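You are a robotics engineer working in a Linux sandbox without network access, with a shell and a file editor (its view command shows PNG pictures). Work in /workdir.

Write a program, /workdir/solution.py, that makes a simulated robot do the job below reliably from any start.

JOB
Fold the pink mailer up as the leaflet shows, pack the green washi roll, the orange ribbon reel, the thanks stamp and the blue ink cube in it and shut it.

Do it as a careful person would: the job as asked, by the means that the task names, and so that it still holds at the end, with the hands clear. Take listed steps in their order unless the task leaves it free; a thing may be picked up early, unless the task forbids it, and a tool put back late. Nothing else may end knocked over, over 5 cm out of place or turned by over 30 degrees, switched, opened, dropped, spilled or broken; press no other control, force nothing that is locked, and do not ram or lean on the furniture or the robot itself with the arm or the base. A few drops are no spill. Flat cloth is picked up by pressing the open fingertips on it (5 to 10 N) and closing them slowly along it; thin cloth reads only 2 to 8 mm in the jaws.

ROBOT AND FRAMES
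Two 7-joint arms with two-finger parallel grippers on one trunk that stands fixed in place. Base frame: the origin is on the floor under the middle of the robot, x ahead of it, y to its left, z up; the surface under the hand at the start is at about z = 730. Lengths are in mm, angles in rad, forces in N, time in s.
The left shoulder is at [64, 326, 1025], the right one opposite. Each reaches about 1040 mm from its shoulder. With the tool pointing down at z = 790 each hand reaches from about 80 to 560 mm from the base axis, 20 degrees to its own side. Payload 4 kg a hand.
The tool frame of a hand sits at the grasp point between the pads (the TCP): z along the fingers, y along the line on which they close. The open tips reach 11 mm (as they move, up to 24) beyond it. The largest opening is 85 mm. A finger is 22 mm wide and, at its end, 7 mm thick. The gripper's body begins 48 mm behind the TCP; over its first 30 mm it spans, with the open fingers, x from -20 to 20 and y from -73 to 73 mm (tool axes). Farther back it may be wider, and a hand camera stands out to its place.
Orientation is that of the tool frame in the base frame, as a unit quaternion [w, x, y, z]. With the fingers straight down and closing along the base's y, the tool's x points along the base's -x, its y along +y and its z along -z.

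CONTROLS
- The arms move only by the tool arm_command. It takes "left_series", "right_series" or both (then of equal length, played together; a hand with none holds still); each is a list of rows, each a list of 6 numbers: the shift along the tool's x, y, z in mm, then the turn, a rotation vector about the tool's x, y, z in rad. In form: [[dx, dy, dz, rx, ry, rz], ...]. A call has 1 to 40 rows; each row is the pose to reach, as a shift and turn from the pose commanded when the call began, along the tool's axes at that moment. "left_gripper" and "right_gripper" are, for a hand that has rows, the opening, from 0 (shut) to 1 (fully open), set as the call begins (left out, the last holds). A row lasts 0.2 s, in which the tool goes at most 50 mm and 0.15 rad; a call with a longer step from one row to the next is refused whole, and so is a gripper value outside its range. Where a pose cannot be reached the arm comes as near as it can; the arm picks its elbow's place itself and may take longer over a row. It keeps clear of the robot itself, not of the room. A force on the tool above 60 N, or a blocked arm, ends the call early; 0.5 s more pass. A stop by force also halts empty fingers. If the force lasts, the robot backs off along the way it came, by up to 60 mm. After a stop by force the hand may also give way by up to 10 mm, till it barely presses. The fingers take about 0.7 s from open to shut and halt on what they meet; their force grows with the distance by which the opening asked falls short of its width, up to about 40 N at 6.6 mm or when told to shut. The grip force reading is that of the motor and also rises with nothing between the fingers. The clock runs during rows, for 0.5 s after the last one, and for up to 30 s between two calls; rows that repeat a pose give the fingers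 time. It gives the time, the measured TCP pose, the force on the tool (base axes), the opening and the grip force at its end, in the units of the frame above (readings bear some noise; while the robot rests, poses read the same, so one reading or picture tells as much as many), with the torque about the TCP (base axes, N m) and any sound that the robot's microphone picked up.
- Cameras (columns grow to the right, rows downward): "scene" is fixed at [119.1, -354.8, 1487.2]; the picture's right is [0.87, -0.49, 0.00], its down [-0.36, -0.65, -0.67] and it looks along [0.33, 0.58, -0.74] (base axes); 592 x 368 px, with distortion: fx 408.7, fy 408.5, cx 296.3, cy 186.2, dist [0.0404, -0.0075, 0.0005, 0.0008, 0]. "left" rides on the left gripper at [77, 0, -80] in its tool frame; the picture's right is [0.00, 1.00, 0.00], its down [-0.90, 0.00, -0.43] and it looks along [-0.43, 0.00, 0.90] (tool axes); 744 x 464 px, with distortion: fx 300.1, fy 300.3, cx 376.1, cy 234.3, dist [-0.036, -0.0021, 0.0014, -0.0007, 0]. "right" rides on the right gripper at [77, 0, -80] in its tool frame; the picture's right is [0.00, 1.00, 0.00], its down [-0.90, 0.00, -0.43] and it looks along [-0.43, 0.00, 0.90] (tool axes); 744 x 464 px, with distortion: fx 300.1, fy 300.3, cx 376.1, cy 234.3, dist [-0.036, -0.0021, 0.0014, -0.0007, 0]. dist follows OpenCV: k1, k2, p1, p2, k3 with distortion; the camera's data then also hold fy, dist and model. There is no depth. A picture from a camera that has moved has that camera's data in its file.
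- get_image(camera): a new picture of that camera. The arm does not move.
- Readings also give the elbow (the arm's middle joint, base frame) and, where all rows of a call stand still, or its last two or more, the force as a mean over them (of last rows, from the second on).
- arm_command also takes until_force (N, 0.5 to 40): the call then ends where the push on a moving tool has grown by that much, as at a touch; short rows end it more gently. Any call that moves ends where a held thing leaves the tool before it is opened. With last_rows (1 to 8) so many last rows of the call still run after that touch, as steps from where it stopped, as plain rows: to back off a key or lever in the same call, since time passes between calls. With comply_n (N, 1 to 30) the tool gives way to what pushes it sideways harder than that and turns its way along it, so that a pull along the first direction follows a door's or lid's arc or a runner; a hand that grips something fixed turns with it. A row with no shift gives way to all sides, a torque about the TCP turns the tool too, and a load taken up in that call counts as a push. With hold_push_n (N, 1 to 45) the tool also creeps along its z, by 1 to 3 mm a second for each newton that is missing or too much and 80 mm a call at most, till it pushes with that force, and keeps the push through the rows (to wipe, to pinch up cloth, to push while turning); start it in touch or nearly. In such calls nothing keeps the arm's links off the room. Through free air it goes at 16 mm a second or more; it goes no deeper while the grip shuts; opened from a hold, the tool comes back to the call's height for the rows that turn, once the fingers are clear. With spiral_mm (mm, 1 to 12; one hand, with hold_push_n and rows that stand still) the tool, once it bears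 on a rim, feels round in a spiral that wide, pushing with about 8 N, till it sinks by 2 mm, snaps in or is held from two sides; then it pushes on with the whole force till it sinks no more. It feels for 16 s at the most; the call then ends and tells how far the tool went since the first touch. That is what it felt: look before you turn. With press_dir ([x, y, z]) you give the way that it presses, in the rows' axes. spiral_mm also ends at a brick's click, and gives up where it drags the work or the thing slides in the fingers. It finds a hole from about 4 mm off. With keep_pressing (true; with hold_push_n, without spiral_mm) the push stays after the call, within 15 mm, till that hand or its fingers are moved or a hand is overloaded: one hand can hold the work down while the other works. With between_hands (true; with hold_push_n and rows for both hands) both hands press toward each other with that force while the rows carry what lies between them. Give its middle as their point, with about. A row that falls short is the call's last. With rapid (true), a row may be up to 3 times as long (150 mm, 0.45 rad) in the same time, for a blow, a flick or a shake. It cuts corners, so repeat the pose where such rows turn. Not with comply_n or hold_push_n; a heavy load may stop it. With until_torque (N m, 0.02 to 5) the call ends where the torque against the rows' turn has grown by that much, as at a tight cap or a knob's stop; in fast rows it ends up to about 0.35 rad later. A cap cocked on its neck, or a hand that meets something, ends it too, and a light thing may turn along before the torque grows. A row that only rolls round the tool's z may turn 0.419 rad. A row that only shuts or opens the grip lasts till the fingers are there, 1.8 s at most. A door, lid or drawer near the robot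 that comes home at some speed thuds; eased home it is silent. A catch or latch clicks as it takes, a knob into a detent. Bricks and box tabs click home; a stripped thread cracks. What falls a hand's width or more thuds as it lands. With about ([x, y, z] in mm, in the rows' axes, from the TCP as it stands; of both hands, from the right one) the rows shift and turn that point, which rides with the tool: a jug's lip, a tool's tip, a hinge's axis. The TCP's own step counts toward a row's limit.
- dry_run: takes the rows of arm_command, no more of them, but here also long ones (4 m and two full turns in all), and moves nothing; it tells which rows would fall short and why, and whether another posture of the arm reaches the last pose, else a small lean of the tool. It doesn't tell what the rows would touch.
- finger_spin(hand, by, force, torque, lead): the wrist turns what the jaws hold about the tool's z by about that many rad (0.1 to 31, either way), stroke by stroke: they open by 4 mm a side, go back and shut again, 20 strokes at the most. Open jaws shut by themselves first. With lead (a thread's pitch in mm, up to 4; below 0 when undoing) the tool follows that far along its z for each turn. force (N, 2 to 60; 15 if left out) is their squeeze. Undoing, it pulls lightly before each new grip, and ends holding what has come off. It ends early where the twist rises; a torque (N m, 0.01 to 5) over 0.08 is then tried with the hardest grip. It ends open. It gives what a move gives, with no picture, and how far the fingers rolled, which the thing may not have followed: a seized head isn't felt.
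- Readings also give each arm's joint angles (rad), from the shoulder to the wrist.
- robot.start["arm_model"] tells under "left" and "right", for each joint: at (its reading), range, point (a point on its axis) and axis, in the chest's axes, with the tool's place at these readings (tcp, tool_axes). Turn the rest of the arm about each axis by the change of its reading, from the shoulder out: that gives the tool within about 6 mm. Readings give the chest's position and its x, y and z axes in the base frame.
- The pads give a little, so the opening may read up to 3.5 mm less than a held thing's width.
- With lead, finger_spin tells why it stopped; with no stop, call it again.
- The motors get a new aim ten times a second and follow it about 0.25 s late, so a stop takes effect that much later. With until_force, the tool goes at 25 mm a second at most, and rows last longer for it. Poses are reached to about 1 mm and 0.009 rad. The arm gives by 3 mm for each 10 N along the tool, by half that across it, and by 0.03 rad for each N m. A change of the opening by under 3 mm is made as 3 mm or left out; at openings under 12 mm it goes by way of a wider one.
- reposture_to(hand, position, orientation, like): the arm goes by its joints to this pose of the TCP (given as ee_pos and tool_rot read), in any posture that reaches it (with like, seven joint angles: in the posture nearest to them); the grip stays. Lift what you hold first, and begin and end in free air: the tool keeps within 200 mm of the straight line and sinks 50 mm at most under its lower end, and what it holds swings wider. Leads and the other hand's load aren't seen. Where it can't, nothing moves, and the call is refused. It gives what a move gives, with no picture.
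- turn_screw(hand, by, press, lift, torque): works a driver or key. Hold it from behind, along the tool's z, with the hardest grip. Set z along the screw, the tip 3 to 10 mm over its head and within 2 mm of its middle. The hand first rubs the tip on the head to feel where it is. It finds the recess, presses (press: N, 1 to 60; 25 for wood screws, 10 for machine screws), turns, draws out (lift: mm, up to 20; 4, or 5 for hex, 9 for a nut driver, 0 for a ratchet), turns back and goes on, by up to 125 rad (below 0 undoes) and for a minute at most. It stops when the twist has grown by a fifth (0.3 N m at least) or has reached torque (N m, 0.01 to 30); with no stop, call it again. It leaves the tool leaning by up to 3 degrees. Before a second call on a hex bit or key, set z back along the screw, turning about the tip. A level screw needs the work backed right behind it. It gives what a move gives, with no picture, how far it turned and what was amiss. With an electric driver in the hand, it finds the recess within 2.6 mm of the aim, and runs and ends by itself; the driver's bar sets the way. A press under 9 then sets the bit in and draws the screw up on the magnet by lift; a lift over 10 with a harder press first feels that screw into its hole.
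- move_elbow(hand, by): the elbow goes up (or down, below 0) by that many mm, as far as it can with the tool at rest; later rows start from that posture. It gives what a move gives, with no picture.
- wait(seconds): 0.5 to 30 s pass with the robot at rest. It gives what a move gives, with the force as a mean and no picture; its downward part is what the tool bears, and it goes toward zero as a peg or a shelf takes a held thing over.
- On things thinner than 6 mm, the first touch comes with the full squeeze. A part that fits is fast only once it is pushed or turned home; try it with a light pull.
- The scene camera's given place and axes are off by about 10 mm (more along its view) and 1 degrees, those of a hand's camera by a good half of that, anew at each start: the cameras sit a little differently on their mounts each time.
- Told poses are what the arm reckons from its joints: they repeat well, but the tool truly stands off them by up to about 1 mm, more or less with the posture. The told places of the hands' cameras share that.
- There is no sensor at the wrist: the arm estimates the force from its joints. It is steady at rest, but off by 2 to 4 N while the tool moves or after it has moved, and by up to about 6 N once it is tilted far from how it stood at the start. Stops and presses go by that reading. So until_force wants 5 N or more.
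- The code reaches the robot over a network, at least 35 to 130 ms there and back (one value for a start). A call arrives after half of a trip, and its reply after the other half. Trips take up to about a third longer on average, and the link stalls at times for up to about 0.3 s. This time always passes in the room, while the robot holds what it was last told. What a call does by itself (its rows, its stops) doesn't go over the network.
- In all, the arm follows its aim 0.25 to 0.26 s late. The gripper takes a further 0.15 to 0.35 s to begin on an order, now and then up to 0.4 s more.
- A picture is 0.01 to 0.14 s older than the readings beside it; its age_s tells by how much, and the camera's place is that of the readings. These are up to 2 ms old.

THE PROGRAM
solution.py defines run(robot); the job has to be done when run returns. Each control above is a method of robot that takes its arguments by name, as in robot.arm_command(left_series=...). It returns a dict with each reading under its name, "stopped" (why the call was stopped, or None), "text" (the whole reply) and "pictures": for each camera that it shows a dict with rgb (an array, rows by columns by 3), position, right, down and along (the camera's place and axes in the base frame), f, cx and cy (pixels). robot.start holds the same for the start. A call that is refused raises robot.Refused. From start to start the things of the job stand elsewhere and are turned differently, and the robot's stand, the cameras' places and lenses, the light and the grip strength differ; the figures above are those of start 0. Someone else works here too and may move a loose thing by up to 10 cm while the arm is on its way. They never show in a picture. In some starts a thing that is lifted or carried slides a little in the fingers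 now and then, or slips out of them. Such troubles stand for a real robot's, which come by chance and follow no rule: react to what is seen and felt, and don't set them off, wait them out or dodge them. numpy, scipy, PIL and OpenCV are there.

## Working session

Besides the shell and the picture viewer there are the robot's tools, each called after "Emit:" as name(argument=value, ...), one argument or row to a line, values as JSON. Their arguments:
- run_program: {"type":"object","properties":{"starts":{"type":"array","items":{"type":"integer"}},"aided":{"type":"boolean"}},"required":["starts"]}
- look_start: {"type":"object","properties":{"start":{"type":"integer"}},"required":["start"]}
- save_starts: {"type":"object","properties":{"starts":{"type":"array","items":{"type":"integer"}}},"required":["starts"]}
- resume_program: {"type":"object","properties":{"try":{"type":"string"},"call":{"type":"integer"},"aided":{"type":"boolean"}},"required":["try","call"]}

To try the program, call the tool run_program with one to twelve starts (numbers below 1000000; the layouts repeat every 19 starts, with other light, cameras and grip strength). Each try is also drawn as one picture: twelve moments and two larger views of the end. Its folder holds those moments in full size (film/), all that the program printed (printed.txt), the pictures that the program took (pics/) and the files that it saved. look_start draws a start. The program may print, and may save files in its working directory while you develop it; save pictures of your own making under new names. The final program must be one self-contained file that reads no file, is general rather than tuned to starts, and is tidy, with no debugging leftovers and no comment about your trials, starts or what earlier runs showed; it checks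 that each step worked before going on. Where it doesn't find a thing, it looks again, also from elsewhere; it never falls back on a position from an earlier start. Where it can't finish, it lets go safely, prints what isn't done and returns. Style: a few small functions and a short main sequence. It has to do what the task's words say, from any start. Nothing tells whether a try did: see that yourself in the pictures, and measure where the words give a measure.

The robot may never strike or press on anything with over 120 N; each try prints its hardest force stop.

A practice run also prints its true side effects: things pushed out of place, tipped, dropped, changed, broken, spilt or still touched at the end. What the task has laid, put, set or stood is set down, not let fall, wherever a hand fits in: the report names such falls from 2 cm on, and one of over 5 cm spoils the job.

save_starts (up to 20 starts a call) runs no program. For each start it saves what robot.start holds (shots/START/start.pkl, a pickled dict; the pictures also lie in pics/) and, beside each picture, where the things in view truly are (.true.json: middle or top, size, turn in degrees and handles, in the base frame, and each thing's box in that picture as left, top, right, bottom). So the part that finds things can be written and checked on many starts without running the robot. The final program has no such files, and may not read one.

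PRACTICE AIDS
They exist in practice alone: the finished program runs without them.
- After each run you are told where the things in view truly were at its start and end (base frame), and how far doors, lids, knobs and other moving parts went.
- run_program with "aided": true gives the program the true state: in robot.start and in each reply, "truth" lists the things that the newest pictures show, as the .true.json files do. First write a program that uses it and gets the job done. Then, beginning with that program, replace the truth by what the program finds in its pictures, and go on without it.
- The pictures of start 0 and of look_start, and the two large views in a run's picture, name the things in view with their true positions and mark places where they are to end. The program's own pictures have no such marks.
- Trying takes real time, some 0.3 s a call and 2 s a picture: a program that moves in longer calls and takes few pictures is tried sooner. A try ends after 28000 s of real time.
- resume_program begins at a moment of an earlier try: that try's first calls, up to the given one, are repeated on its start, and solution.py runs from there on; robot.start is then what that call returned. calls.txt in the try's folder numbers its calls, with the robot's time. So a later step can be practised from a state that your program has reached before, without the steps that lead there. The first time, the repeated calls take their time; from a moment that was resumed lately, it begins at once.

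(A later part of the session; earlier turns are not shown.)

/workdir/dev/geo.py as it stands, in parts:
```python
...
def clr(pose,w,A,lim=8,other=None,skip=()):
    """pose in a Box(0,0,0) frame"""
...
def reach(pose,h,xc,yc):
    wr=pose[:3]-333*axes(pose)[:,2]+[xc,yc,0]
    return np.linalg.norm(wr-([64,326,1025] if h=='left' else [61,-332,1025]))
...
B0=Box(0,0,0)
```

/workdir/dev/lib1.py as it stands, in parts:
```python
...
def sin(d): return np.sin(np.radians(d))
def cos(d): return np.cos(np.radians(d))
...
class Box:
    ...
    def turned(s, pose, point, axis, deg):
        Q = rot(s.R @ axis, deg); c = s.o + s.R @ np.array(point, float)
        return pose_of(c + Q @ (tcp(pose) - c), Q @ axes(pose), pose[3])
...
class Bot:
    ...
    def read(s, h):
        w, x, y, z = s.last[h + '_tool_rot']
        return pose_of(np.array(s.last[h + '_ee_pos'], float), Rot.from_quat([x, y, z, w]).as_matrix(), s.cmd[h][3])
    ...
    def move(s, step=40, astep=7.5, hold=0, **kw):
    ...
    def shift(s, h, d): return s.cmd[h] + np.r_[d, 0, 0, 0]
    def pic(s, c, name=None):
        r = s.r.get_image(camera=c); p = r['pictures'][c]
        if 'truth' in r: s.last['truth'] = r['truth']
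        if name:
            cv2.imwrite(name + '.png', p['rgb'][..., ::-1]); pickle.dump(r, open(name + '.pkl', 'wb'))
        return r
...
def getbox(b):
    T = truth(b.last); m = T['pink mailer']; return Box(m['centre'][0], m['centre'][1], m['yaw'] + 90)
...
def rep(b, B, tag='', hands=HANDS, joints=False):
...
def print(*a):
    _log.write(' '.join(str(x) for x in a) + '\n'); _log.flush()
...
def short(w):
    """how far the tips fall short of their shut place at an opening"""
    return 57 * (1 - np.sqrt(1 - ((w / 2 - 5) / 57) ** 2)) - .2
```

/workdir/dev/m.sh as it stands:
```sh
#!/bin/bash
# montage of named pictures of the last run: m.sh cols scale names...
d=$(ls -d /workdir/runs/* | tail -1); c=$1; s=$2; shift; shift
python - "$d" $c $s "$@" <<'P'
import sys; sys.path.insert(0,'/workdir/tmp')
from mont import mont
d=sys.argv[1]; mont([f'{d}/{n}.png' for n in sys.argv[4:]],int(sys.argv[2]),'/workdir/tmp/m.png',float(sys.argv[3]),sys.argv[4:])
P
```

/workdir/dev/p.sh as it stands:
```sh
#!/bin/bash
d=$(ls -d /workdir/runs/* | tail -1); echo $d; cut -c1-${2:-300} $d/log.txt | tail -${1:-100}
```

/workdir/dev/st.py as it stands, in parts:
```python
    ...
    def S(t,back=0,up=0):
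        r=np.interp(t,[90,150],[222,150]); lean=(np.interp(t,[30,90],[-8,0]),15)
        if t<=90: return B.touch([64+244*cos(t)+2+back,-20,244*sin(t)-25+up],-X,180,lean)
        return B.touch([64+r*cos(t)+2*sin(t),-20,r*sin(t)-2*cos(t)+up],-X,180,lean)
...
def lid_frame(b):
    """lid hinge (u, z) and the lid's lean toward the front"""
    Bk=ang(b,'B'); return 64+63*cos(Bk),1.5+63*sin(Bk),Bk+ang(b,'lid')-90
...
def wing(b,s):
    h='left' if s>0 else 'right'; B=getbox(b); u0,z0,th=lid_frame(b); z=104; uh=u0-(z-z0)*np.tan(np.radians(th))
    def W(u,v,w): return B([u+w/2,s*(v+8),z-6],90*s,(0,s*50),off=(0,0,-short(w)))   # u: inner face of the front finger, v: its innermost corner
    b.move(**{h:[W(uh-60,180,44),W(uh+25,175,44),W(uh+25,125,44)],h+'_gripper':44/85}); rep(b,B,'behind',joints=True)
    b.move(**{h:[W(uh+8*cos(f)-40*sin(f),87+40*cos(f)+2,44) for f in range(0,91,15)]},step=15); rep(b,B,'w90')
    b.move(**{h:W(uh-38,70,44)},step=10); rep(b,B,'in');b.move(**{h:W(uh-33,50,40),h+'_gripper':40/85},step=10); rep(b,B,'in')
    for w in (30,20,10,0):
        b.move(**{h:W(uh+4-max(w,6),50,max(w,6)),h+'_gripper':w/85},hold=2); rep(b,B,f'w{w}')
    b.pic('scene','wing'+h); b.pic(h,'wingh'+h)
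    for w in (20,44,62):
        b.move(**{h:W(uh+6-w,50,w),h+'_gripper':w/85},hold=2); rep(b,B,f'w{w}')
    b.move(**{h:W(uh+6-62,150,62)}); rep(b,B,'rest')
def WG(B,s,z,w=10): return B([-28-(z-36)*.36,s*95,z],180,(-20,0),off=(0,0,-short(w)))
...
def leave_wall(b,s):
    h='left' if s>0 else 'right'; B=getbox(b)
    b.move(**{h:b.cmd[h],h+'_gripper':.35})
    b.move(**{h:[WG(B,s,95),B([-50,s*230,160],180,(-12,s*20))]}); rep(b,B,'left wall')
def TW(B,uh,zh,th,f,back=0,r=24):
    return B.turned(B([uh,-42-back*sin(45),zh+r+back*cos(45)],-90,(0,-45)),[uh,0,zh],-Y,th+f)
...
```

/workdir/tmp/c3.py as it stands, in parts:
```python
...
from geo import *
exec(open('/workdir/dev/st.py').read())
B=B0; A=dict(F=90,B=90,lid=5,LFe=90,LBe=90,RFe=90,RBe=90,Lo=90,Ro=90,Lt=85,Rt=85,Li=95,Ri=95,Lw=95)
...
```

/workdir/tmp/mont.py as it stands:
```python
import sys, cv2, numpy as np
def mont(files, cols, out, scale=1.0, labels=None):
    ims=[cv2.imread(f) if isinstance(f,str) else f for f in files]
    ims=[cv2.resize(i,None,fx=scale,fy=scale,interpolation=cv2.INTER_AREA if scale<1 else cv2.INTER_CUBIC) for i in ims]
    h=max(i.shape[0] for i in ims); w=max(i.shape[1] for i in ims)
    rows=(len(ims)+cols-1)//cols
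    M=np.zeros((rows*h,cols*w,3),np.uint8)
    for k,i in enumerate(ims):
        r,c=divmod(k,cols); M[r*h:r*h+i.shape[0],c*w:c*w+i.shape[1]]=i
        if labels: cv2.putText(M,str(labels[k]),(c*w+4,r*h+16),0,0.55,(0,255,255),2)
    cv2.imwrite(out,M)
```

```bash
cd /workdir; dev/p.sh; dev/m.sh 3 0.7 twist wingright pre seated lid69 done
```

```text
/workdir/runs/044_start0
[start] t=311 l:(37,155,94) e(0,0,0) F(-2,-1,-1) w62 r:(24,-95,17) e(0,0,0) F(-1,2,0) w9 | box(0,0,3) y0 t0 F=90 B=90 RFe=90 Lo=90 Lt=78 Li=101 Ro=90 Rt=87 Ri=94 Lw=95 
[dragged] t=314 l:(-40,224,135) e(-0,-0,0) F(-0,-1,-2) w62 q[-0.5  0.8  0.4  1.6 -0.8  1.6 -0.3] r:(22,-95,16) e(0,-1,-1) F(1,4,-1) w9 q[1.5 1.  0.7 1.7 0.1 0.3 1.9] | box(0,0,2) y0 t0 lid=6 
[gripped] t=321 l:(-27,95,36) e(1,-0,-0) F(-0,-0,-1) w10 r:(22,-95,15) e(0,-1,-1) F(0,3,-2) w9 | box(0,0,2) y0 t0 LFe=90 Li=102 
[let go] t=324 r:(-19,-171,130) e(1,-1,0) F(-0,2,0) w22 | box(0,0,2) y0 t0 Rt=86 
[at tuck] t=333 l:(-28,95,36) e(1,-0,-1) F(0,-0,-1) w10 q[ 0.8  0.7  0.9  2.5 -1.9  0.5 -1.4] r:(48,-43,213) e(0,-1,0) F(-1,2,-0) w51 q[ 0.8  0.6  0.4  1.6 -1.3  0.9 -1.2] | box(0,0,2) y0 t0 
[pinch] t=335 l:(-28,95,36) e(1,-0,-0) F(0,-1,-1) w10 r:(48,-43,213) e(0,-1,1) F(-1,2,-0) w3 | box(0,0,2) y0 t0 
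[twist] t=338 l:(-28,94,36) e(1,-1,-0) F(2,-0,-0) w10 r:(31,-44,203) e(-0,-2,1) F(-2,2,-1) w3 | box(0,-1,2) y0 t0 tuck=49 
  TEXT ["right hand out of reach, approached as far as the arm can: row 6 (row 6: the arm would meet the robot's body; short by 4.0 mm and 0.105 rad)"]
STOPPED None
[twist] t=341 l:(-28,95,36) e(1,-0,-0) F(2,-1,-0) w10 q[ 0.8  0.7  0.9  2.5 -1.9  0.5 -1.4] r:(27,-44,195) e(-1,1,-1) F(-2,2,-2) w3 q[ 1.8  1.9  1.8  2.3 -3.1  1.4 -0.6] | box(0,0,2) y0 t0 lid=8 tuck=70 Lt=78 
  TEXT ["right hand out of reach, approached as far as the arm can: row 1 (row 1: the arm would meet the robot's body; short by 6.0 mm and 0.122 rad)"]
STOPPED None
[back] t=342 l:(-28,95,36) e(1,-0,-0) F(2,-1,-0) w10 r:(27,-44,195) e(-1,1,-1) F(-2,2,-2) w3 | box(0,0,2) y0 t0 B=89 
[rest] t=347 l:(-28,95,36) e(0,-0,-1) F(-0,-0,-1) w10 r:(-30,-210,149) e(-0,0,-1) F(0,3,0) w34 | box(0,0,2) y0 t0 B=90 lid=10 tuck=37 
[behind] t=349 l:(-28,95,36) e(0,-0,-1) F(-0,-2,-0) w10 q[ 0.8  0.7  0.9  2.5 -1.9  0.5 -1.4] r:(104,-130,96) e(-1,1,-1) F(-1,1,-1) w44 q[ 0.8  1.2  1.1  1.6 -1.8  1.6 -0.9] | box(0,0,2) y0 t0 
[w90] t=351 l:(-28,96,36) e(0,1,-0) F(-1,1,-0) w10 r:(40,-96,96) e(-0,-1,-1) F(2,-1,-1) w44 | box(-1,0,3) y0 t1 Rw=84 
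[in] t=352 l:(-27,95,36) e(1,0,-1) F(-1,2,-0) w10 r:(41,-76,95) e(-0,1,-1) F(-1,-1,1) w44 | box(0,0,2) y0 t1 Li=103 Rw=115 
[in] t=354 l:(-28,95,36) e(0,-0,-0) F(1,-0,-1) w10 r:(44,-56,96) e(-0,0,-0) F(-2,-0,0) w40 | box(0,0,2) y0 t0 B=90 lid=8 Rw=139 
[w30] t=355 l:(-28,95,36) e(0,-0,-0) F(0,0,1) w10 r:(46,-57,97) e(-0,1,-1) F(0,3,1) w30 | box(0,0,1) y0 t0 lid=7 Rw=145 
[w20] t=356 l:(-28,95,36) e(-0,-0,-1) F(-2,-0,-0) w10 r:(52,-58,97) e(0,0,-1) F(-0,3,2) w18 | box(-1,0,2) y0 t0 Rw=159 
[w10] t=358 l:(-28,95,36) e(0,0,-1) F(-1,1,-0) w10 r:(56,-58,97) e(-0,1,-1) F(-0,1,-1) w10 | box(-1,0,2) y0 t0 Rw=172 
[w0] t=359 l:(-28,95,36) e(-0,0,-1) F(-2,2,-1) w10 r:(58,-58,98) e(-0,-0,-1) F(1,-0,1) w8 | box(-2,0,2) y-1 t0 lid=1 
[w20] t=360 l:(-27,95,36) e(1,-0,-0) F(1,0,1) w10 r:(53,-57,97) e(-1,1,-1) F(0,2,1) w20 | box(0,-1,2) y0 t0 lid=6 Rw=158 
[w44] t=362 l:(-27,95,36) e(1,-0,-0) F(2,-1,-0) w10 r:(41,-56,96) e(-0,0,-1) F(1,0,-1) w44 | box(0,0,2) y0 t0 lid=8 Rw=135 
[w62] t=363 l:(-28,95,36) e(0,-0,-0) F(0,-0,0) w10 r:(32,-53,93) e(-1,1,-1) F(1,3,1) w62 | box(0,0,2) y0 t0 Rw=110 
[rest] t=364 l:(-28,95,36) e(0,-0,-0) F(-0,-0,-1) w10 r:(32,-153,93) e(-0,0,-1) F(-1,2,2) w62 | box(0,0,2) y0 t0 Rw=90 
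[left wall] t=368 l:(-49,229,160) e(1,-1,0) F(-0,-1,-0) w30 r:(33,-153,93) e(-0,0,-1) F(-0,0,1) w62 | box(-1,0,1) y0 t0 Lt=76 
[over] t=372 l:(-48,229,160) e(1,-1,0) F(-1,-1,-0) w30 q[ 0.1  0.5  1.   2.1 -0.9  1.2 -1.8] r:(26,11,232) e(-1,1,-0) F(-0,3,2) w44 q[ 1.3  1.   1.3  1.3 -1.6  1.5 -1.6] | box(0,0,1) y0 t0 
[in] t=373 l:(-48,229,161) e(1,-1,1) F(-1,-1,-0) w30 r:(30,11,198) e(-0,1,6) F(-1,2,9) w45 | box(6,-1,3) y1 t2 lid=9 tuck=35 
[seated] t=375 l:(-48,229,160) e(1,-1,0) F(-1,-2,-0) w30 q[ 0.1  0.5  1.   2.1 -0.9  1.2 -1.8] r:(28,11,166) e(-1,1,3) F(-0,3,4) w45 q[ 1.   1.1  1.1  1.  -1.6  1.7 -1.8] | box(25,-1,46) y1 t45 lid=76 tuck=0 
[lid22] t=376 l:(-48,229,160) e(1,-1,0) F(-1,-1,-1) w30 r:(11,11,157) e(-1,1,2) F(0,-1,2) w45 | box(22,-1,43) y1 t41 lid=79 tuck=3 
[lid40] t=378 l:(-48,229,160) e(1,-1,0) F(-1,-1,-1) w30 r:(-15,11,135) e(-1,1,0) F(0,2,2) w45 | box(51,-1,1) y0 t0 lid=57 tuck=2 Ri=94 
[lid56] t=379 l:(-48,229,160) e(1,-1,0) F(-1,-1,-1) w30 r:(-31,11,111) e(-1,1,0) F(-1,3,1) w44 | box(45,0,1) y0 t0 lid=66 tuck=9 
[lid69] t=380 l:(-48,229,160) e(1,-1,0) F(-1,-1,-1) w30 r:(-39,11,88) e(-1,0,-0) F(0,3,0) w44 | box(42,-1,1) y0 t0 lid=74 tuck=14 
[lid80] t=382 l:(-48,229,160) e(1,-1,0) F(-2,-1,-1) w30 q[ 0.1  0.5  1.   2.1 -0.9  1.2 -1.8] r:(-66,11,84) e(-1,1,0) F(3,2,1) w45 q[ 1.6  1.1  1.3  1.9 -2.   1.1 -1. ] | box(20,-1,1) y0 t0 B=91 lid=80 tuck=-11 
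[lid93] t=383 l:(-48,229,160) e(1,-1,0) F(-2,-1,-1) w30 r:(-66,11,65) e(-0,1,6) F(-2,2,10) w45 | box(21,0,1) y0 t0 lid=88 tuck=-19 
  TEXT ['stopped in row 3 (right hand): the held thing left the tool; the commanded pose is now the measured one']
STOPPED stopped in row 3 (right hand): the held thing left the tool; the commanded pose is now the measured one
[done] t=386 l:(-48,229,160) e(-0,-0,0) F(-1,-2,-1) w30 r:(-87,-10,159) e(0,0,0) F(-1,2,-1) w44 | box(0,-9,1) y-1 t0 lid=53 tuck=-3 
```

View /workdir/tmp/m.png

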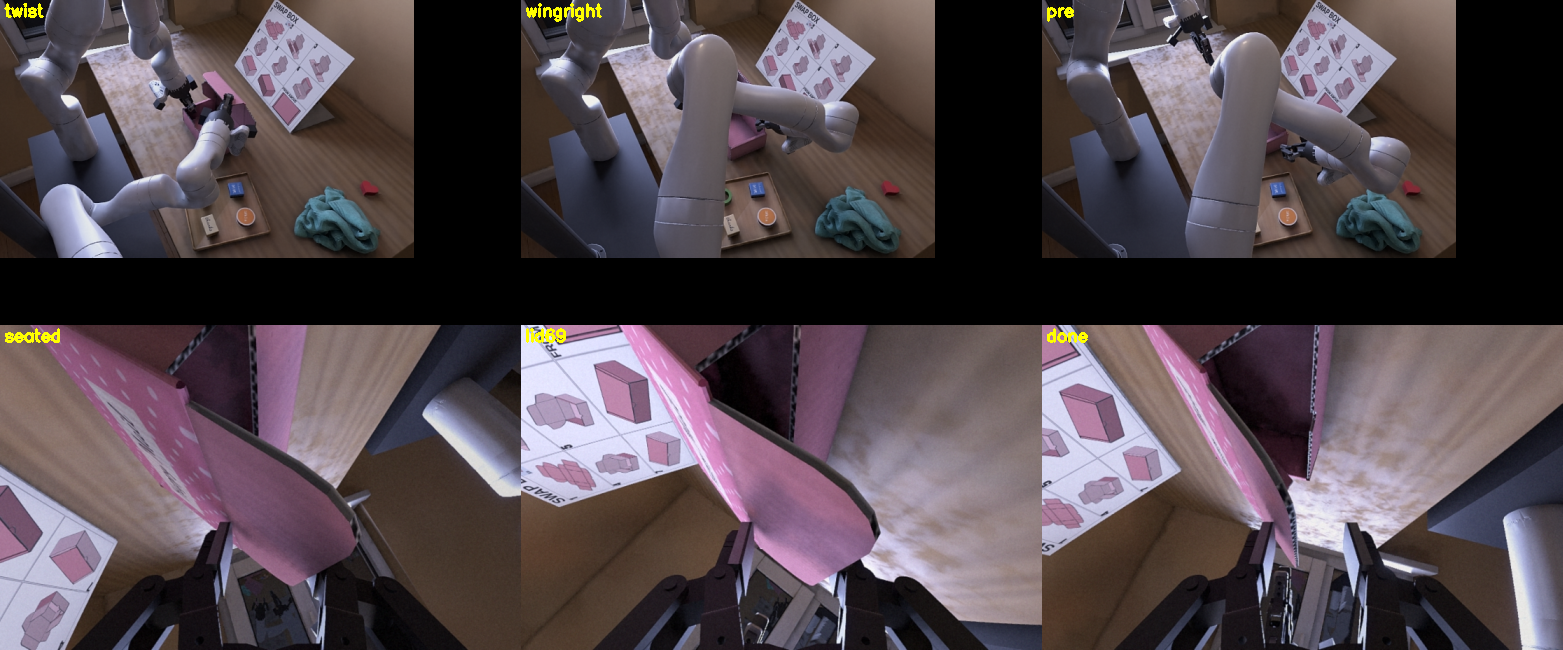

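```bash
cd /workdir; sed -n 1,200p runs/044_start0/calls.txt | awk '$2>320 && $2<336'
python - <<'E'
s=open('dev/lib1.py').read()
s=s.replace("""s += f"q{np.array(r[h + '_joint angles'])} \"""","""s += f"q{np.array(r[h + '_joint angles'])} el({f(r[h + '_elbow'])}) \"""")
open('dev/lib1.py','w').write(s)
s=open('dev/st.py').read()
i=s.index("def TW(")
s=s[:i]+'''def TW(B,uh,zh,th,f,back=0,r=26,t=62):
    return B.turned(B([uh,-48-back*sin(t),zh+r+back*cos(t)],-90,(0,-t)),[uh,0,zh],-Y,th+f)
def tuck(b,top=105):
    B=getbox(b); u0,z0,th=lid_frame(b); uh,zh=u0-125*sin(th),z0+125*cos(th); T=lambda f,back=0:TW(B,uh,zh,th,f,back)
    b.move(right=[B([-30,-170,270],-90,(0,-30)),T(0,80),T(0)],right_gripper=.6); rep(b,B,'at tuck',joints=True)
    b.move(right=T(0),right_gripper=0); rep(b,B,'pinch')
    b.move(right=[T(f) for f in range(10,51,10)]); rep(b,B,'twist',joints=True)
    b.move(right=[T(f) for f in np.linspace(60,top,6)]); rep(b,B,'twist',joints=True); b.pic('scene','twist')
    b.move(right=[T(f) for f in np.linspace(top-10,55,5)]); rep(b,B,'back')
    b.move(right=b.cmd['right'],right_gripper=.4); b.move(right=[T(55,70),B([-10,-190,140],-90,(-10,-50))]); rep(b,B,'rest')
def SD(B,L,lean,w=44,v=0,side=36,front=False):
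    """the rear (or front) fingertip's inner corner at L=(u,z), the jaws' line tilted by lean"""
    p=B([L[0],v,L[1]],-90,(0,-side),off=(11,w/2 if front else -w/2,-short(w)))
    return B.turned(p,[L[0],0,L[1]],Y,lean)
def LP(th,r): return np.array([64-r*sin(th)+1.5*cos(th),64.5+r*cos(th)+1.5*sin(th)])
def TP(th,f,r): return LP(th,125)-1.5*np.array([cos(th),sin(th)])+np.array([-r*sin(th+f)+1.5*cos(th+f),r*cos(th+f)+1.5*sin(th+f)])
def close_lid(b):
    B=getbox(b); th=lid_frame(b)[2]; S=lambda L,lean:SD(B,L,lean); T=lambda f,r,lean:SD(B,TP(th,f,r),lean,front=True)
    b.move(right=[B([-10,-170,260],-90,(0,-36)),T(20,70,0),T(35,42,0)],right_gripper=44/85); rep(b,B,'over',joints=True)
    b.move(right=[T(50,42,0),T(65,41,0),T(80,40,3)],step=15); rep(b,B,'in')
    b.move(right=[T(95,38,12),T(110,36,33-th)],step=15); rep(b,B,'seated',joints=True); b.pic('right','seated')
    leave_wall(b,1)
    for t0,t1 in ((th+3,22),(26,40),(44,56),(60,69)):
        b.move(right=[S(LP(t,88),33-t) for t in np.linspace(t0,t1,4)],step=15); rep(b,B,f'lid{t1}')
    b.pic('right','lid69')
    b.move(right=[S(LP(72,98),-27),S(LP(80,108),-15)],step=15); rep(b,B,'lid80',joints=True)
    b.move(right=[S(LP(93,108),-15)],step=10); rep(b,B,'lid93')
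    b.move(right=[b.shift('right',[0,0,40]),b.shift('right',[-20,-20,100])]); rep(b,B,'done'); b.pic('right','done')
'''
open('dev/st.py','w').write(s)
E
cat > dev/e1.py <<'E'
def run(robot):
    b=Bot(robot); B=getbox(b); rep(b,B,'start')
    tuck(b); wing(b,-1); b.pic('scene','pre'); close_lid(b); b.pic('scene','end')
E
cat dev/lib1.py dev/st.py dev/e1.py > solution.py
```

```text
151 320.7 s arm_command
152 322.2 s arm_command
153 324.4 s arm_command
154 333.4 s arm_command
155 335.2 s arm_command
```

Emit:
resume_program(
  try="runs/044_start0",
  call=153,
  aided=true,
)

```text
start 0: the program ran to its end; ended at 388 s after 40 calls; force stops 0; side effects: none; picture: runs/045_start0/film.png
truly, at the start (base frame, mm): pink mailer middle [412.0, 252.0, 731.0], turned -63.0 degrees; green washi roll middle [314.0, -5.0, 743.0], turned 75.0 degrees; pink mailer inside top [416.0, 254.0, 733.0], turned -63.0 degrees; orange ribbon reel middle [387.0, -114.0, 743.0], turned -125.0 degrees; thanks stamp middle [291.0, -88.0, 743.0], turned -99.0 degrees; blue ink cube middle [410.0, -31.0, 743.0], turned -111.0 degrees; pink mailer back wall middle [497.0, 296.0, 731.0], turned to -0.0 degrees (shut 90.0, open 0.0); teal t-shirt middle [588.0, -250.0, 763.0], its own corners (two of the hem, then the upper outer ends) [[509.0, -197.0, 732.0], [684.0, -177.0, 735.0], [655.0, -245.0, 731.0], [566.0, -253.0, 731.0]], the middle of its top edge [652.0, -267.0, 732.0], 18% lying open; pink mailer right back ear middle [553.0, 185.0, 731.0], turned to 0.0 degrees (shut 90.0, open 0.0); pink mailer lid middle [581.0, 338.0, 731.0], turned to -0.0 degrees (shut 90.0, open 0.0); pink mailer right outer wall middle [472.0, 136.0, 731.0], turned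 to 0.0 degrees (shut 90.0, open 0.0); pink mailer left back ear middle [439.0, 405.0, 731.0], turned to 0.0 degrees (shut 90.0, open 0.0); pink mailer left outer wall middle [353.0, 367.0, 731.0], turned to 0.0 degrees (shut 90.0, open 0.0); pink mailer front wall middle [328.0, 208.0, 731.0], turned to 0.0 degrees (shut 90.0, open 0.0); pink mailer right lid wing middle [632.0, 241.0, 731.0], turned to 0.0 degrees (shut 90.0, open 0.0); pink mailer right wall top middle [488.0, 105.0, 731.0], turned to 0.0 degrees (shut 90.0, open 0.0)
truly, at the end (base frame, mm): pink mailer middle [451.0, 195.0, 731.0], turned -90.0 degrees; green washi roll middle [314.0, -5.0, 743.0], turned 75.0 degrees; pink mailer inside top [455.0, 194.0, 733.0], turned -90.0 degrees; orange ribbon reel middle [387.0, -114.0, 743.0], turned -125.0 degrees; thanks stamp middle [291.0, -88.0, 743.0], turned -99.0 degrees; blue ink cube middle [410.0, -31.0, 743.0], turned -111.0 degrees; pink mailer tuck flap middle [394.0, 195.0, 874.0], turned to 51.3 degrees (shut 90.0, open 0.0); pink mailer lid middle [467.0, 194.0, 837.0], turned to 46.5 degrees (shut 90.0, open 0.0); pink mailer right lid wing middle [450.0, 107.0, 820.0], turned to 89.0 degrees (shut 90.0, open 0.0); pink mailer front wall middle [388.0, 195.0, 763.0], turned to 91.1 degrees (shut 90.0, open 0.0); pink mailer left lid wing middle [451.0, 280.0, 820.0], turned to 94.9 degrees (shut 90.0, open 0.0); pink mailer right wall top middle [450.0, 99.0, 795.0], turned to 85.1 degrees (shut 90.0, open 0.0); pink mailer left wall top middle [452.0, 290.0, 795.0], turned to 75.9 degrees (shut 90.0, open 0.0); pink mailer right inner wall middle [450.0, 103.0, 764.0], turned to 94.3 degrees (shut 90.0, open 0.0); pink mailer left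 outer wall middle [452.0, 293.0, 763.0], turned to 89.7 degrees (shut 90.0, open 0.0); pink mailer back wall middle [514.0, 194.0, 763.0], turned to 91.2 degrees (shut 90.0, open 0.0)
truly, parts that move: pink mailer back wall turns from 90 (shut) to 0 (open) degrees: -0 at the start, -0 to 91.2 on the way, 91.2 at the end; pink mailer right back ear turns from 90 (shut) to 0 (open) degrees: 0 at the start, 0 to 0 on the way, 0 at the end; pink mailer lid turns from 90 (shut) to 0 (open) degrees: -0 at the start, -0 to 86.8 on the way, 46.5 at the end; pink mailer right outer wall turns from 90 (shut) to 0 (open) degrees: 0 at the start, 0 to 89.8 on the way, 89.6 at the end; pink mailer left back ear turns from 90 (shut) to 0 (open) degrees: 0 at the start, 0 to 0 on the way, 0 at the end; pink mailer left outer wall turns from 90 (shut) to 0 (open) degrees: 0 at the start, 0 to 90.4 on the way, 89.7 at the end; pink mailer front wall turns from 90 (shut) to 0 (open) degrees: 0 at the start, 0 to 91.2 on the way, 91.1 at the end; pink mailer right lid wing turns from 90 (shut) to 0 (open) degrees: 0 at the start, 0 to 172 on the way, 89 at the end
```

```bash
cd /workdir; dev/p.sh | grep -v '^\[w[0-9]' ; dev/m.sh 3 0.7 twist wingright pre seated lid69 done
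```

```text
/workdir/runs/045_start0
[start] t=324 l:(-28,95,36) e(0,0,0) F(0,-0,-1) w10 r:(-19,-172,130) e(0,0,0) F(-0,2,0) w22 | box(0,0,2) y0 t0 F=90 B=90 RFe=90 Lo=90 Lt=78 Li=102 Ro=90 Rt=86 Lw=95 
[at tuck] t=335 l:(-28,95,36) e(0,0,-0) F(-1,-0,-0) w10 q[ 0.8  0.7  0.9  2.5 -1.9  0.5 -1.4] el(257,154,1353) r:(49,-48,214) e(0,0,-1) F(-0,2,-2) w51 q[ 0.8  0.8  0.6  1.7 -1.7  1.2 -0.7] el(280,-132,1324) | box(0,0,2) y0 t0 lid=6 
[pinch] t=336 l:(-28,95,36) e(0,0,-0) F(-0,-0,-0) w10 r:(49,-47,214) e(-0,1,-1) F(-1,2,-1) w3 | box(0,0,2) y0 t0 
[twist] t=339 l:(-27,95,36) e(0,-0,0) F(0,-2,1) w10 q[ 0.8  0.7  0.9  2.5 -1.9  0.5 -1.4] el(257,153,1352) r:(30,-48,203) e(-0,0,-0) F(-2,4,-2) w3 q[ 1.   0.9  0.6  2.2 -2.5  1.4  0.5] el(240,-65,1298) | box(0,-1,2) y0 t0 tuck=49 
[twist] t=342 l:(-28,95,36) e(0,0,-0) F(1,-1,0) w10 q[ 0.8  0.7  0.9  2.5 -1.9  0.5 -1.4] el(257,154,1353) r:(27,-47,179) e(-0,1,-1) F(-1,3,0) w3 q[ 0.8  1.3  0.3  2.1 -2.8  2.   1.7] el(332,-34,1149) | box(0,0,1) y0 t0 B=89 tuck=104 
[back] t=345 l:(-27,94,36) e(0,-0,0) F(0,-1,-0) w10 r:(29,-48,201) e(-0,-0,-1) F(-0,3,-1) w3 | box(0,-1,2) y0 t0 tuck=55 Ri=94 
[rest] t=350 l:(-28,95,36) e(0,0,0) F(-0,0,-0) w10 r:(-11,-189,140) e(-1,1,-0) F(-0,4,-1) w34 | box(0,0,2) y0 t0 tuck=53 
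[behind] t=352 l:(-27,95,36) e(0,-0,0) F(1,-1,-1) w10 q[ 0.8  0.7  0.9  2.5 -1.9  0.5 -1.4] el(256,153,1352) r:(107,-130,96) e(-1,1,-1) F(1,1,-0) w44 q[ 0.2  0.9 -0.1  1.5 -1.2  0.8 -0.9] el(389,-270,1281) | box(0,0,2) y0 t0 
[in] t=355 l:(-27,95,36) e(0,1,-0) F(-1,2,-1) w10 r:(43,-76,96) e(-1,0,-1) F(1,-0,-0) w44 | box(0,0,2) y0 t0 Rw=115 
[in] t=356 l:(-27,95,36) e(0,0,-0) F(-1,0,-1) w10 r:(46,-56,97) e(-1,0,0) F(-1,-0,1) w40 | box(1,0,2) y0 t0 lid=8 Lt=78 Li=103 Rw=140 
[rest] t=368 l:(-28,95,36) e(-0,0,0) F(-1,1,-1) w10 r:(35,-154,93) e(-1,-0,-1) F(0,2,0) w62 | box(0,0,2) y0 t0 Rw=84 
[over] t=371 l:(-28,95,36) e(-0,0,0) F(0,-1,-1) w10 q[ 0.8  0.7  0.9  2.5 -1.9  0.5 -1.4] el(257,154,1353) r:(42,11,224) e(-0,1,-1) F(0,2,0) w44 q[ 0.7  0.7  0.   1.3 -0.7  0.9 -1.9] el(279,-164,1344) | box(0,0,2) y0 t0 
[in] t=372 l:(-28,95,36) e(0,0,-0) F(1,-2,-0) w10 r:(29,11,195) e(-1,0,0) F(-1,1,3) w44 | box(0,0,2) y0 t0 lid=12 tuck=72 
[seated] t=374 l:(-28,95,36) e(0,0,-0) F(1,-2,-0) w10 q[ 0.8  0.7  0.9  2.5 -1.9  0.5 -1.4] el(257,154,1353) r:(35,11,169) e(-1,0,1) F(-2,-0,4) w44 q[ 0.5  1.  -0.   0.9 -0.8  1.3 -2. ] el(370,-149,1244) | box(0,0,2) y0 t0 lid=10 tuck=104 
[left wall] t=378 l:(-49,229,159) e(1,-1,-1) F(-2,-2,-1) w30 r:(35,11,169) e(-2,0,1) F(-2,1,3) w44 | box(0,0,3) y0 t1 lid=11 Lt=76 
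[lid22] t=380 l:(-49,229,160) e(1,-1,0) F(-1,-2,-1) w30 r:(10,10,156) e(-1,-0,1) F(0,3,4) w44 | box(5,0,1) y0 t0 B=91 lid=24 
[lid40] t=381 l:(-49,229,160) e(1,-1,0) F(-1,-1,-1) w30 r:(-14,10,135) e(-1,0,0) F(1,1,1) w44 | box(5,0,1) y0 t0 lid=40 Rw=87 
[lid56] t=383 l:(-49,229,160) e(1,-1,0) F(-0,-1,-2) w30 r:(-31,10,110) e(-1,-0,-0) F(1,3,1) w44 | box(7,0,1) y0 t0 lid=56 tuck=101 Rw=88 
[lid69] t=384 l:(-49,229,160) e(1,-1,0) F(-0,-1,-2) w30 r:(-39,10,88) e(-0,-1,-0) F(0,2,3) w44 | box(11,-1,1) y-1 t0 lid=70 tuck=94 
[lid80] t=386 l:(-49,229,160) e(1,-1,0) F(-1,-1,-2) w30 q[ 0.1  0.5  1.   2.1 -0.9  1.2 -1.8] el(255,320,1398) r:(-66,11,84) e(-1,1,0) F(1,3,2) w44 q[ 0.5  0.8 -0.6  1.9 -0.9 -0.2 -1.3] el(320,-181,1320) | box(-5,0,1) y-1 t0 lid=78 tuck=61 
[lid93] t=387 l:(-49,229,160) e(1,-1,0) F(-0,-1,-2) w30 r:(-66,11,67) e(1,1,8) F(-3,0,14) w44 | box(-4,0,1) y-1 t0 F=91 lid=87 tuck=47 Rw=89 
[done] t=388 l:(-49,229,160) e(1,-1,0) F(-0,-1,-1) w30 r:(-87,-10,159) e(-1,-1,0) F(1,1,1) w44 | box(-14,-5,1) y0 t0 lid=46 tuck=51 
```

View /workdir/tmp/m.png

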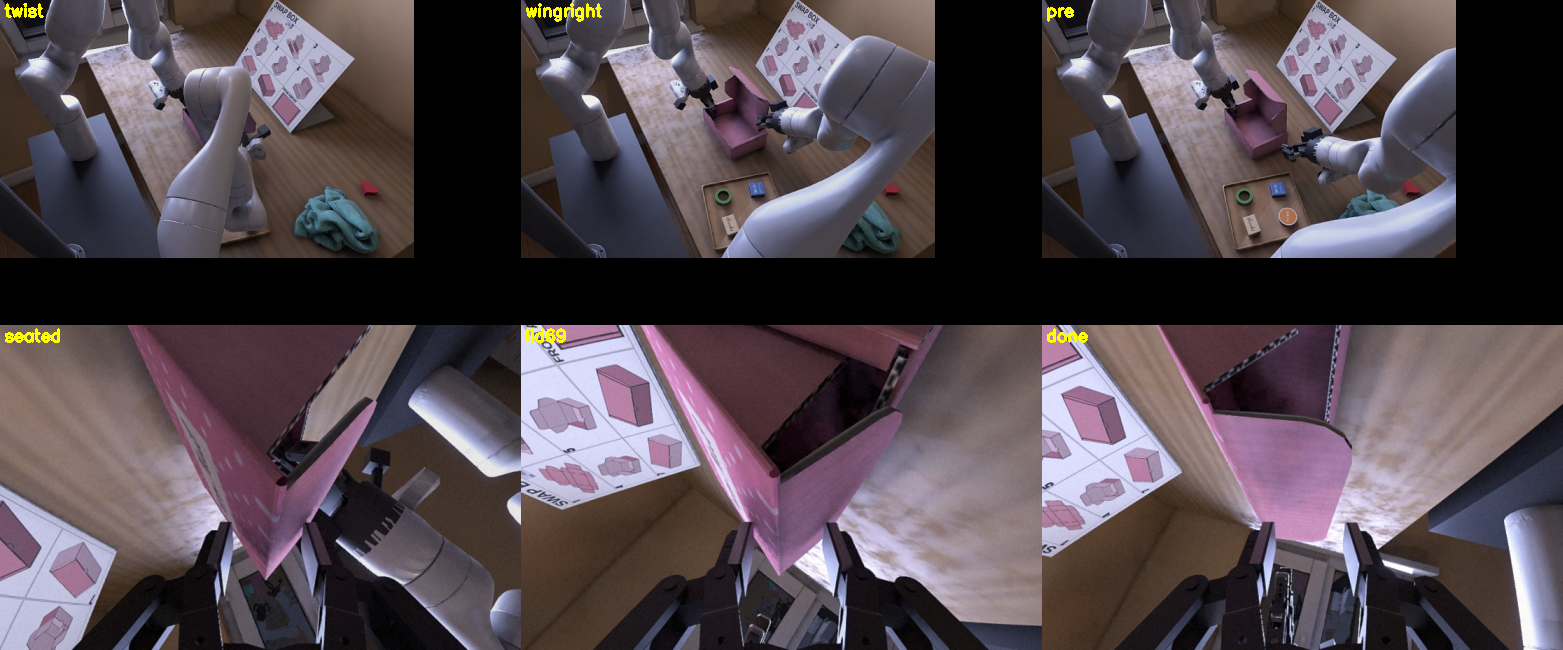

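```bash
cd /workdir; sed -n 1,250p runs/045_start0/calls.txt | awk '$2>364 && $2<375'
python - <<'E'
s=open('dev/st.py').read()
i=s.index("def close_lid(")
s=s[:i]+'''def BS(B,back,z): return B([65.5+10+back,0,z],0,(25,0),off=(0,0,-short(70)))
def close_lid(b):
    B=getbox(b); th=lid_frame(b)[2]; w=39; S=lambda L,lean:SD(B,L,lean,w); T=lambda f,r,lean:SD(B,TP(th,f,r),lean,w,front=True)
    b.move(left=b.cmd['left'],left_gripper=.35)
    b.move(left=[WG(B,1,95),B([-20,220,130],150,(0,20)),B([110,220,110],20,(20,10)),BS(B,30,70),BS(B,8,48),BS(B,0,48)],right=B([-10,-170,260],-90,(0,-36)),left_gripper=70/85,right_gripper=w/85); rep(b,B,'backstop',joints=True)
    b.move(right=[T(20,70,0),T(35,42,0)]); rep(b,B,'over',joints=True)
    b.move(right=[T(50,41,0),T(65,39,0),T(80,37,3)],step=15); rep(b,B,'in')
    b.move(right=[T(95,35,12),T(114,34,33-th)],step=15); rep(b,B,'seated',joints=True); b.pic('right','seated')
    for t0,t1 in ((th+3,22),(26,40),(44,56),(60,69)):
        b.move(right=[T0(B,t,w) for t in np.linspace(t0,t1,4)],step=15); rep(b,B,f'lid{t1}')
    b.pic('right','lid69')
    b.move(right=[S(LP(73,96),-22),S(LP(80,103),-10)],step=15); rep(b,B,'lid80',joints=True)
    b.move(right=[S(LP(93,103),-10)],step=10); rep(b,B,'lid93')
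    b.move(right=[b.shift('right',[0,0,40]),b.shift('right',[-20,-20,100])]); rep(b,B,'done'); b.pic('right','done')
    b.move(left=[BS(B,20,70),BS(B,20,160)]); rep(b,B,'done')
def T0(B,t,w): return SD(B,TP(t,114,34),33-t,w,front=True)
'''
s=s.replace("for w in (20,44,62):","for w in (20,44,78):").replace("W(uh+6-62,150,62)","W(uh+6-78,160,78)")
open('dev/st.py','w').write(s)
E
cat > dev/e1.py <<'E'
def run(robot):
    b=Bot(robot); B=getbox(b); rep(b,B,'start')
    close_lid(b); b.pic('scene','end'); b.r.wait(seconds=5); b.last=b.r.wait(seconds=5); b.pic('scene'); rep(b,B,'end')
E
cat dev/lib1.py dev/st.py dev/e1.py > solution.py
cat > tmp/c3.py <<'E'
import sys; sys.path.insert(0,'/workdir/dev')
from geo import *
exec(open('/workdir/dev/st.py').read())
B=B0; A=dict(F=90,B=90,lid=5,LFe=90,LBe=90,RFe=90,RBe=90,Lo=90,Ro=90,Lt=85,Rt=85,Li=95,Ri=95,Lw=92,Rw=92)
oth=(BS(B,0,48),70); print(clr(*oth,A),reach(oth[0],'left',465,200))
for t in (5,30,69):
    p=T0(B,t,39); print(t,p,clr(p,39,{**A,'tuck':114,'lid':t},other=oth),round(reach(p,'right',465,200)))
for L,lean,t,f in ((LP(73,96),-22,73,103),(LP(80,103),-10,80,97),(LP(90,103),-10,90,90)):
    p=SD(B,L,lean,39); print(t,p,clr(p,39,{**A,'tuck':f,'lid':t},other=oth),round(reach(p,'right',450,210)))
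E
python tmp/c3.py
```

```text
173 364.1 s arm_command
174 365.5 s arm_command
175 366.7 s arm_command
176 368.2 s arm_command
177 368.3 s get_image
178 371.3 s arm_command
179 372.5 s arm_command
180 373.9 s arm_command
181 374.1 s get_image
tip-B:1 fing-B:4 tip-lid:6 fing-lid:5 628.2899780020119
5 [ 42.3   9.9 899.2 -99.3  24.1 -37.3] tip-lid:1 fing-lid:3 tip-tuck:1 fing-tuck:3 fing-obody:10 link-obody:-2 body-obody:10 tip-oblk:-0 fing-oblk:-6 link-oblk:-3 body-oblk:14 fing-owrist:9 link-owrist:-3 body-owrist:-14 blk-owrist:5 wrist-owrist:4 679
30 [  0.    9.9 880.2 -91.    2.6 -36. ] tip-lid:1 fing-lid:3 tip-tuck:1 fing-tuck:3 557
69 [-39.6   9.9 820.9 -77.9 -30.9 -38.2] fing-F:7 tip-lid:1 fing-lid:3 tip-tuck:1 fing-tuck:3 403
73 [-47.4   9.9 821.4 -82.8 -19.  -36.8] tip-lid:1 fing-lid:5 tip-tuck:5 fing-tuck:8 432
80 [-57.3   9.9 815.5 -86.7  -8.6 -36.2] tip-lid:1 fing-lid:6 460
90 [-59.1   9.9 797.6 -86.7  -8.6 -36.2] tip-lid:1 fing-lid:6 457
```

```bash
cd /workdir; python - <<'E'
s=open('dev/st.py').read()
s=s.replace("def BS(B,back,z): return B([65.5+10+back,0,z],0,(25,0),off=(0,0,-short(70)))","def BS(B,back,z): return B([65.5+10+back,10,z-8],0,(0,32),off=(0,0,-short(60)),pitch=25)").replace("left_gripper=70/85","left_gripper=60/85")
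open('dev/st.py','w').write(s)
E
python tmp/c3.py; cat dev/lib1.py dev/st.py dev/e1.py > solution.py
```

```text
tip-B:1 fing-B:4 tip-lid:1 fing-lid:5 blk-lid:7 blk-Lw:7 616.267122245812
5 [ 42.3   9.9 899.2 -99.3  24.1 -37.3] tip-lid:1 fing-lid:3 tip-tuck:1 fing-tuck:3 679
30 [  0.    9.9 880.2 -91.    2.6 -36. ] tip-lid:1 fing-lid:3 tip-tuck:1 fing-tuck:3 557
69 [-39.6   9.9 820.9 -77.9 -30.9 -38.2] fing-F:7 tip-lid:1 fing-lid:3 tip-tuck:1 fing-tuck:3 403
73 [-47.4   9.9 821.4 -82.8 -19.  -36.8] tip-lid:1 fing-lid:5 tip-tuck:5 fing-tuck:8 432
80 [-57.3   9.9 815.5 -86.7  -8.6 -36.2] tip-lid:1 fing-lid:6 460
90 [-59.1   9.9 797.6 -86.7  -8.6 -36.2] tip-lid:1 fing-lid:6 457
```

```bash
cd /workdir; sed -i 's/B(\[65.5+10+back,10,z-8\],0,(0,32),off=(0,0,-short(60)),pitch=25)/B([65.5+9.5+back,10,z-14],0,(0,32),off=(0,0,-short(60)),pitch=30)/' dev/st.py; python tmp/c3.py | head -2; cat dev/lib1.py dev/st.py dev/e1.py > solution.py
```

```text
tip-B:1 fing-B:5 tip-lid:2 fing-lid:5 link-z:26 640.9582428742766
5 [ 42.3   9.9 899.2 -99.3  24.1 -37.3] tip-lid:1 fing-lid:3 tip-tuck:1 fing-tuck:3 679
```

Emit:
resume_program(
  try="runs/045_start0",
  call=177,
  aided=true,
)

```text
start 0: the program ran to its end; ended at 406 s after 20 calls; force stops 0; side effects: none; picture: runs/046_start0/film.png
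truly, at the start (base frame, mm): pink mailer middle [412.0, 252.0, 731.0], turned -63.0 degrees; green washi roll middle [314.0, -5.0, 743.0], turned 75.0 degrees; pink mailer inside top [416.0, 254.0, 733.0], turned -63.0 degrees; orange ribbon reel middle [387.0, -114.0, 743.0], turned -125.0 degrees; thanks stamp middle [291.0, -88.0, 743.0], turned -99.0 degrees; blue ink cube middle [410.0, -31.0, 743.0], turned -111.0 degrees; pink mailer back wall middle [497.0, 296.0, 731.0], turned to -0.0 degrees (shut 90.0, open 0.0); teal t-shirt middle [588.0, -250.0, 763.0], its own corners (two of the hem, then the upper outer ends) [[509.0, -197.0, 732.0], [684.0, -177.0, 735.0], [655.0, -245.0, 731.0], [566.0, -253.0, 731.0]], the middle of its top edge [652.0, -267.0, 732.0], 18% lying open; pink mailer right back ear middle [553.0, 185.0, 731.0], turned to 0.0 degrees (shut 90.0, open 0.0); pink mailer lid middle [581.0, 338.0, 731.0], turned to -0.0 degrees (shut 90.0, open 0.0); pink mailer right outer wall middle [472.0, 136.0, 731.0], turned to 0.0 degrees (shut 90.0, open 0.0); pink mailer left back ear middle [439.0, 405.0, 731.0], turned to 0.0 degrees (shut 90.0, open 0.0); pink mailer left outer wall middle [353.0, 367.0, 731.0], turned to 0.0 degrees (shut 90.0, open 0.0); pink mailer front wall middle [328.0, 208.0, 731.0], turned to 0.0 degrees (shut 90.0, open 0.0); pink mailer right lid wing middle [632.0, 241.0, 731.0], turned to 0.0 degrees (shut 90.0, open 0.0); pink mailer right wall top middle [488.0, 105.0, 731.0], turned to 0.0 degrees (shut 90.0, open 0.0)
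truly, at the end (base frame, mm): pink mailer middle [455.0, 200.0, 731.0], turned -89.0 degrees; orange ribbon reel middle [387.0, -114.0, 743.0], turned -125.0 degrees; blue ink cube middle [410.0, -31.0, 743.0], turned -111.0 degrees; pink mailer back wall middle [518.0, 202.0, 763.0], turned to 91.2 degrees (shut 90.0, open 0.0); pink mailer lid middle [455.0, 200.0, 792.0], turned to 90.9 degrees (shut 90.0, open 0.0); pink mailer front wall middle [391.0, 199.0, 763.0], turned to 89.2 degrees (shut 90.0, open 0.0); pink mailer tuck flap middle [394.0, 199.0, 762.0], turned to 88.7 degrees (shut 90.0, open 0.0); pink mailer right wall top middle [457.0, 105.0, 795.0], turned to 84.9 degrees (shut 90.0, open 0.0); pink mailer left wall top middle [453.0, 295.0, 795.0], turned to 75.7 degrees (shut 90.0, open 0.0); pink mailer right lid wing middle [457.0, 113.0, 769.0], turned to 89.1 degrees (shut 90.0, open 0.0); pink mailer right inner wall middle [457.0, 109.0, 764.0], turned to 94.4 degrees (shut 90.0, open 0.0); pink mailer left lid wing middle [453.0, 285.0, 769.0], turned to 94.9 degrees (shut 90.0, open 0.0); pink mailer left inner wall middle [453.0, 291.0, 765.0], turned to 103.4 degrees (shut 90.0, open 0.0); pink mailer left outer wall middle [453.0, 298.0, 763.0], turned to 89.7 degrees (shut 90.0, open 0.0); pink mailer left front ear middle [417.0, 294.0, 762.0], turned to 89.6 degrees (shut 90.0, open 0.0); box leaflet middle [813.0, 270.0, 863.0], turned -95.0 degrees
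truly, parts that move: pink mailer back wall turns from 90 (shut) to 0 (open) degrees: -0 at the start, -0 to 91.2 on the way, 91.2 at the end; pink mailer right back ear turns from 90 (shut) to 0 (open) degrees: 0 at the start, 0 to 0 on the way, 0 at the end; pink mailer lid turns from 90 (shut) to 0 (open) degrees: -0 at the start, -0 to 90.9 on the way, 90.9 at the end; pink mailer right outer wall turns from 90 (shut) to 0 (open) degrees: 0 at the start, 0 to 89.6 on the way, 89.6 at the end; pink mailer left back ear turns from 90 (shut) to 0 (open) degrees: 0 at the start, 0 to 0 on the way, 0 at the end; pink mailer left outer wall turns from 90 (shut) to 0 (open) degrees: 0 at the start, 0 to 90.4 on the way, 89.7 at the end; pink mailer front wall turns from 90 (shut) to 0 (open) degrees: 0 at the start, 0 to 90.2 on the way, 89.2 at the end; pink mailer right lid wing turns from 90 (shut) to 0 (open) degrees: 0 at the start, 0 to 172 on the way, 89.1 at the end
```

```bash
cd /workdir; dev/p.sh | grep -v '^\[w[0-9]' ; dev/m.sh 2 0.7 seated lid69 done end
```

```text
/workdir/runs/046_start0
[start] t=368 l:(-28,95,36) e(0,0,0) F(-1,1,-1) w10 r:(35,-154,93) e(0,0,0) F(0,2,1) w62 | box(0,0,2) y0 t0 F=90 LFe=90 Lo=90 Lt=77 Li=103 Ro=90 Rt=85 Ri=94 Lw=95 Rw=84 
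[backstop] t=378 l:(72,7,30) e(-0,-0,-0) F(-1,-1,-1) w60 q[-0.   1.2  0.   1.  -0.5  1.6  0.4] el(448,348,1186) r:(-10,-169,260) e(0,1,0) F(0,2,-0) w39 q[ 0.4  0.4  0.   1.7 -0.8  0.9 -1.5] el(205,-274,1416) | box(0,0,1) y0 t0 B=90 lid=7 Lt=76 
[over] t=380 l:(72,8,30) e(-0,0,-0) F(-2,-0,-1) w60 q[-0.   1.2  0.   1.  -0.5  1.6  0.4] el(448,348,1186) r:(47,12,229) e(0,2,1) F(0,2,1) w39 q[ 0.7  0.7  0.   1.2 -0.7  0.9 -1.9] el(280,-163,1342) | box(0,0,1) y0 t0 tuck=52 
[in] t=381 l:(72,7,30) e(-0,-0,-0) F(-2,-0,-0) w60 r:(36,11,199) e(-0,1,1) F(-1,1,2) w39 | box(0,0,1) y0 t0 lid=12 tuck=64 
[seated] t=382 l:(72,7,30) e(0,0,-0) F(-1,-1,-2) w60 q[-0.   1.2  0.   1.  -0.5  1.6  0.4] el(448,348,1186) r:(40,11,173) e(-2,1,4) F(-2,2,6) w39 q[ 0.5  1.1 -0.   0.8 -0.8  1.4 -2.1] el(381,-148,1228) | box(0,0,2) y0 t1 tuck=103 
[lid22] t=384 l:(72,7,30) e(-0,-0,-0) F(-2,-1,-0) w60 r:(11,12,162) e(-2,2,3) F(-1,2,6) w39 | box(0,0,1) y0 t0 B=90 lid=26 tuck=106 
[lid40] t=386 l:(73,8,30) e(1,0,0) F(1,-1,0) w60 r:(-17,11,139) e(-3,1,1) F(-4,3,4) w39 | box(1,0,1) y0 t0 lid=44 Rw=88 
[lid56] t=387 l:(73,7,30) e(1,-0,0) F(1,-0,0) w60 r:(-36,11,114) e(0,0,0) F(-4,1,2) w39 | box(2,0,1) y1 t0 lid=60 tuck=103 
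[lid69] t=388 l:(74,7,30) e(1,-0,0) F(3,-1,-0) w60 r:(-40,10,90) e(-1,0,-0) F(-4,-0,4) w39 | box(2,0,1) y1 t0 lid=73 tuck=110 Rw=89 
[lid80] t=390 l:(72,7,30) e(-0,-0,-0) F(-1,-1,-0) w60 q[-0.   1.2  0.   1.  -0.5  1.6  0.4] el(448,348,1186) r:(-53,10,86) e(0,0,0) F(0,2,0) w39 q[ 0.6  0.8 -0.4  1.8 -1.   0.1 -1.3] el(307,-174,1327) | box(-7,1,1) y1 t0 lid=77 tuck=100 RFe=90 
[lid93] t=391 l:(72,7,30) e(-0,0,-0) F(-1,-1,-0) w60 r:(-58,10,63) e(1,0,1) F(1,3,3) w39 | box(-9,1,1) y1 t0 F=89 B=91 lid=91 tuck=89 
[done] t=392 l:(72,7,30) e(-0,0,-0) F(-0,-1,-0) w60 r:(-79,-11,162) e(0,-1,-0) F(-0,3,-1) w39 | box(-10,0,1) y1 t0 
[done] t=394 l:(93,7,142) e(1,-0,-0) F(-1,1,-1) w60 r:(-79,-11,162) e(0,-0,-1) F(-0,2,-1) w39 | box(-10,0,1) y1 t0 
[end] t=406 l:(93,7,141) e(0,-0,-1) F(-1,1,-0) w60 r:(-79,-11,162) e(0,-0,-1) F(-0,2,-1) w39 | box(-10,0,1) y1 t0 
```

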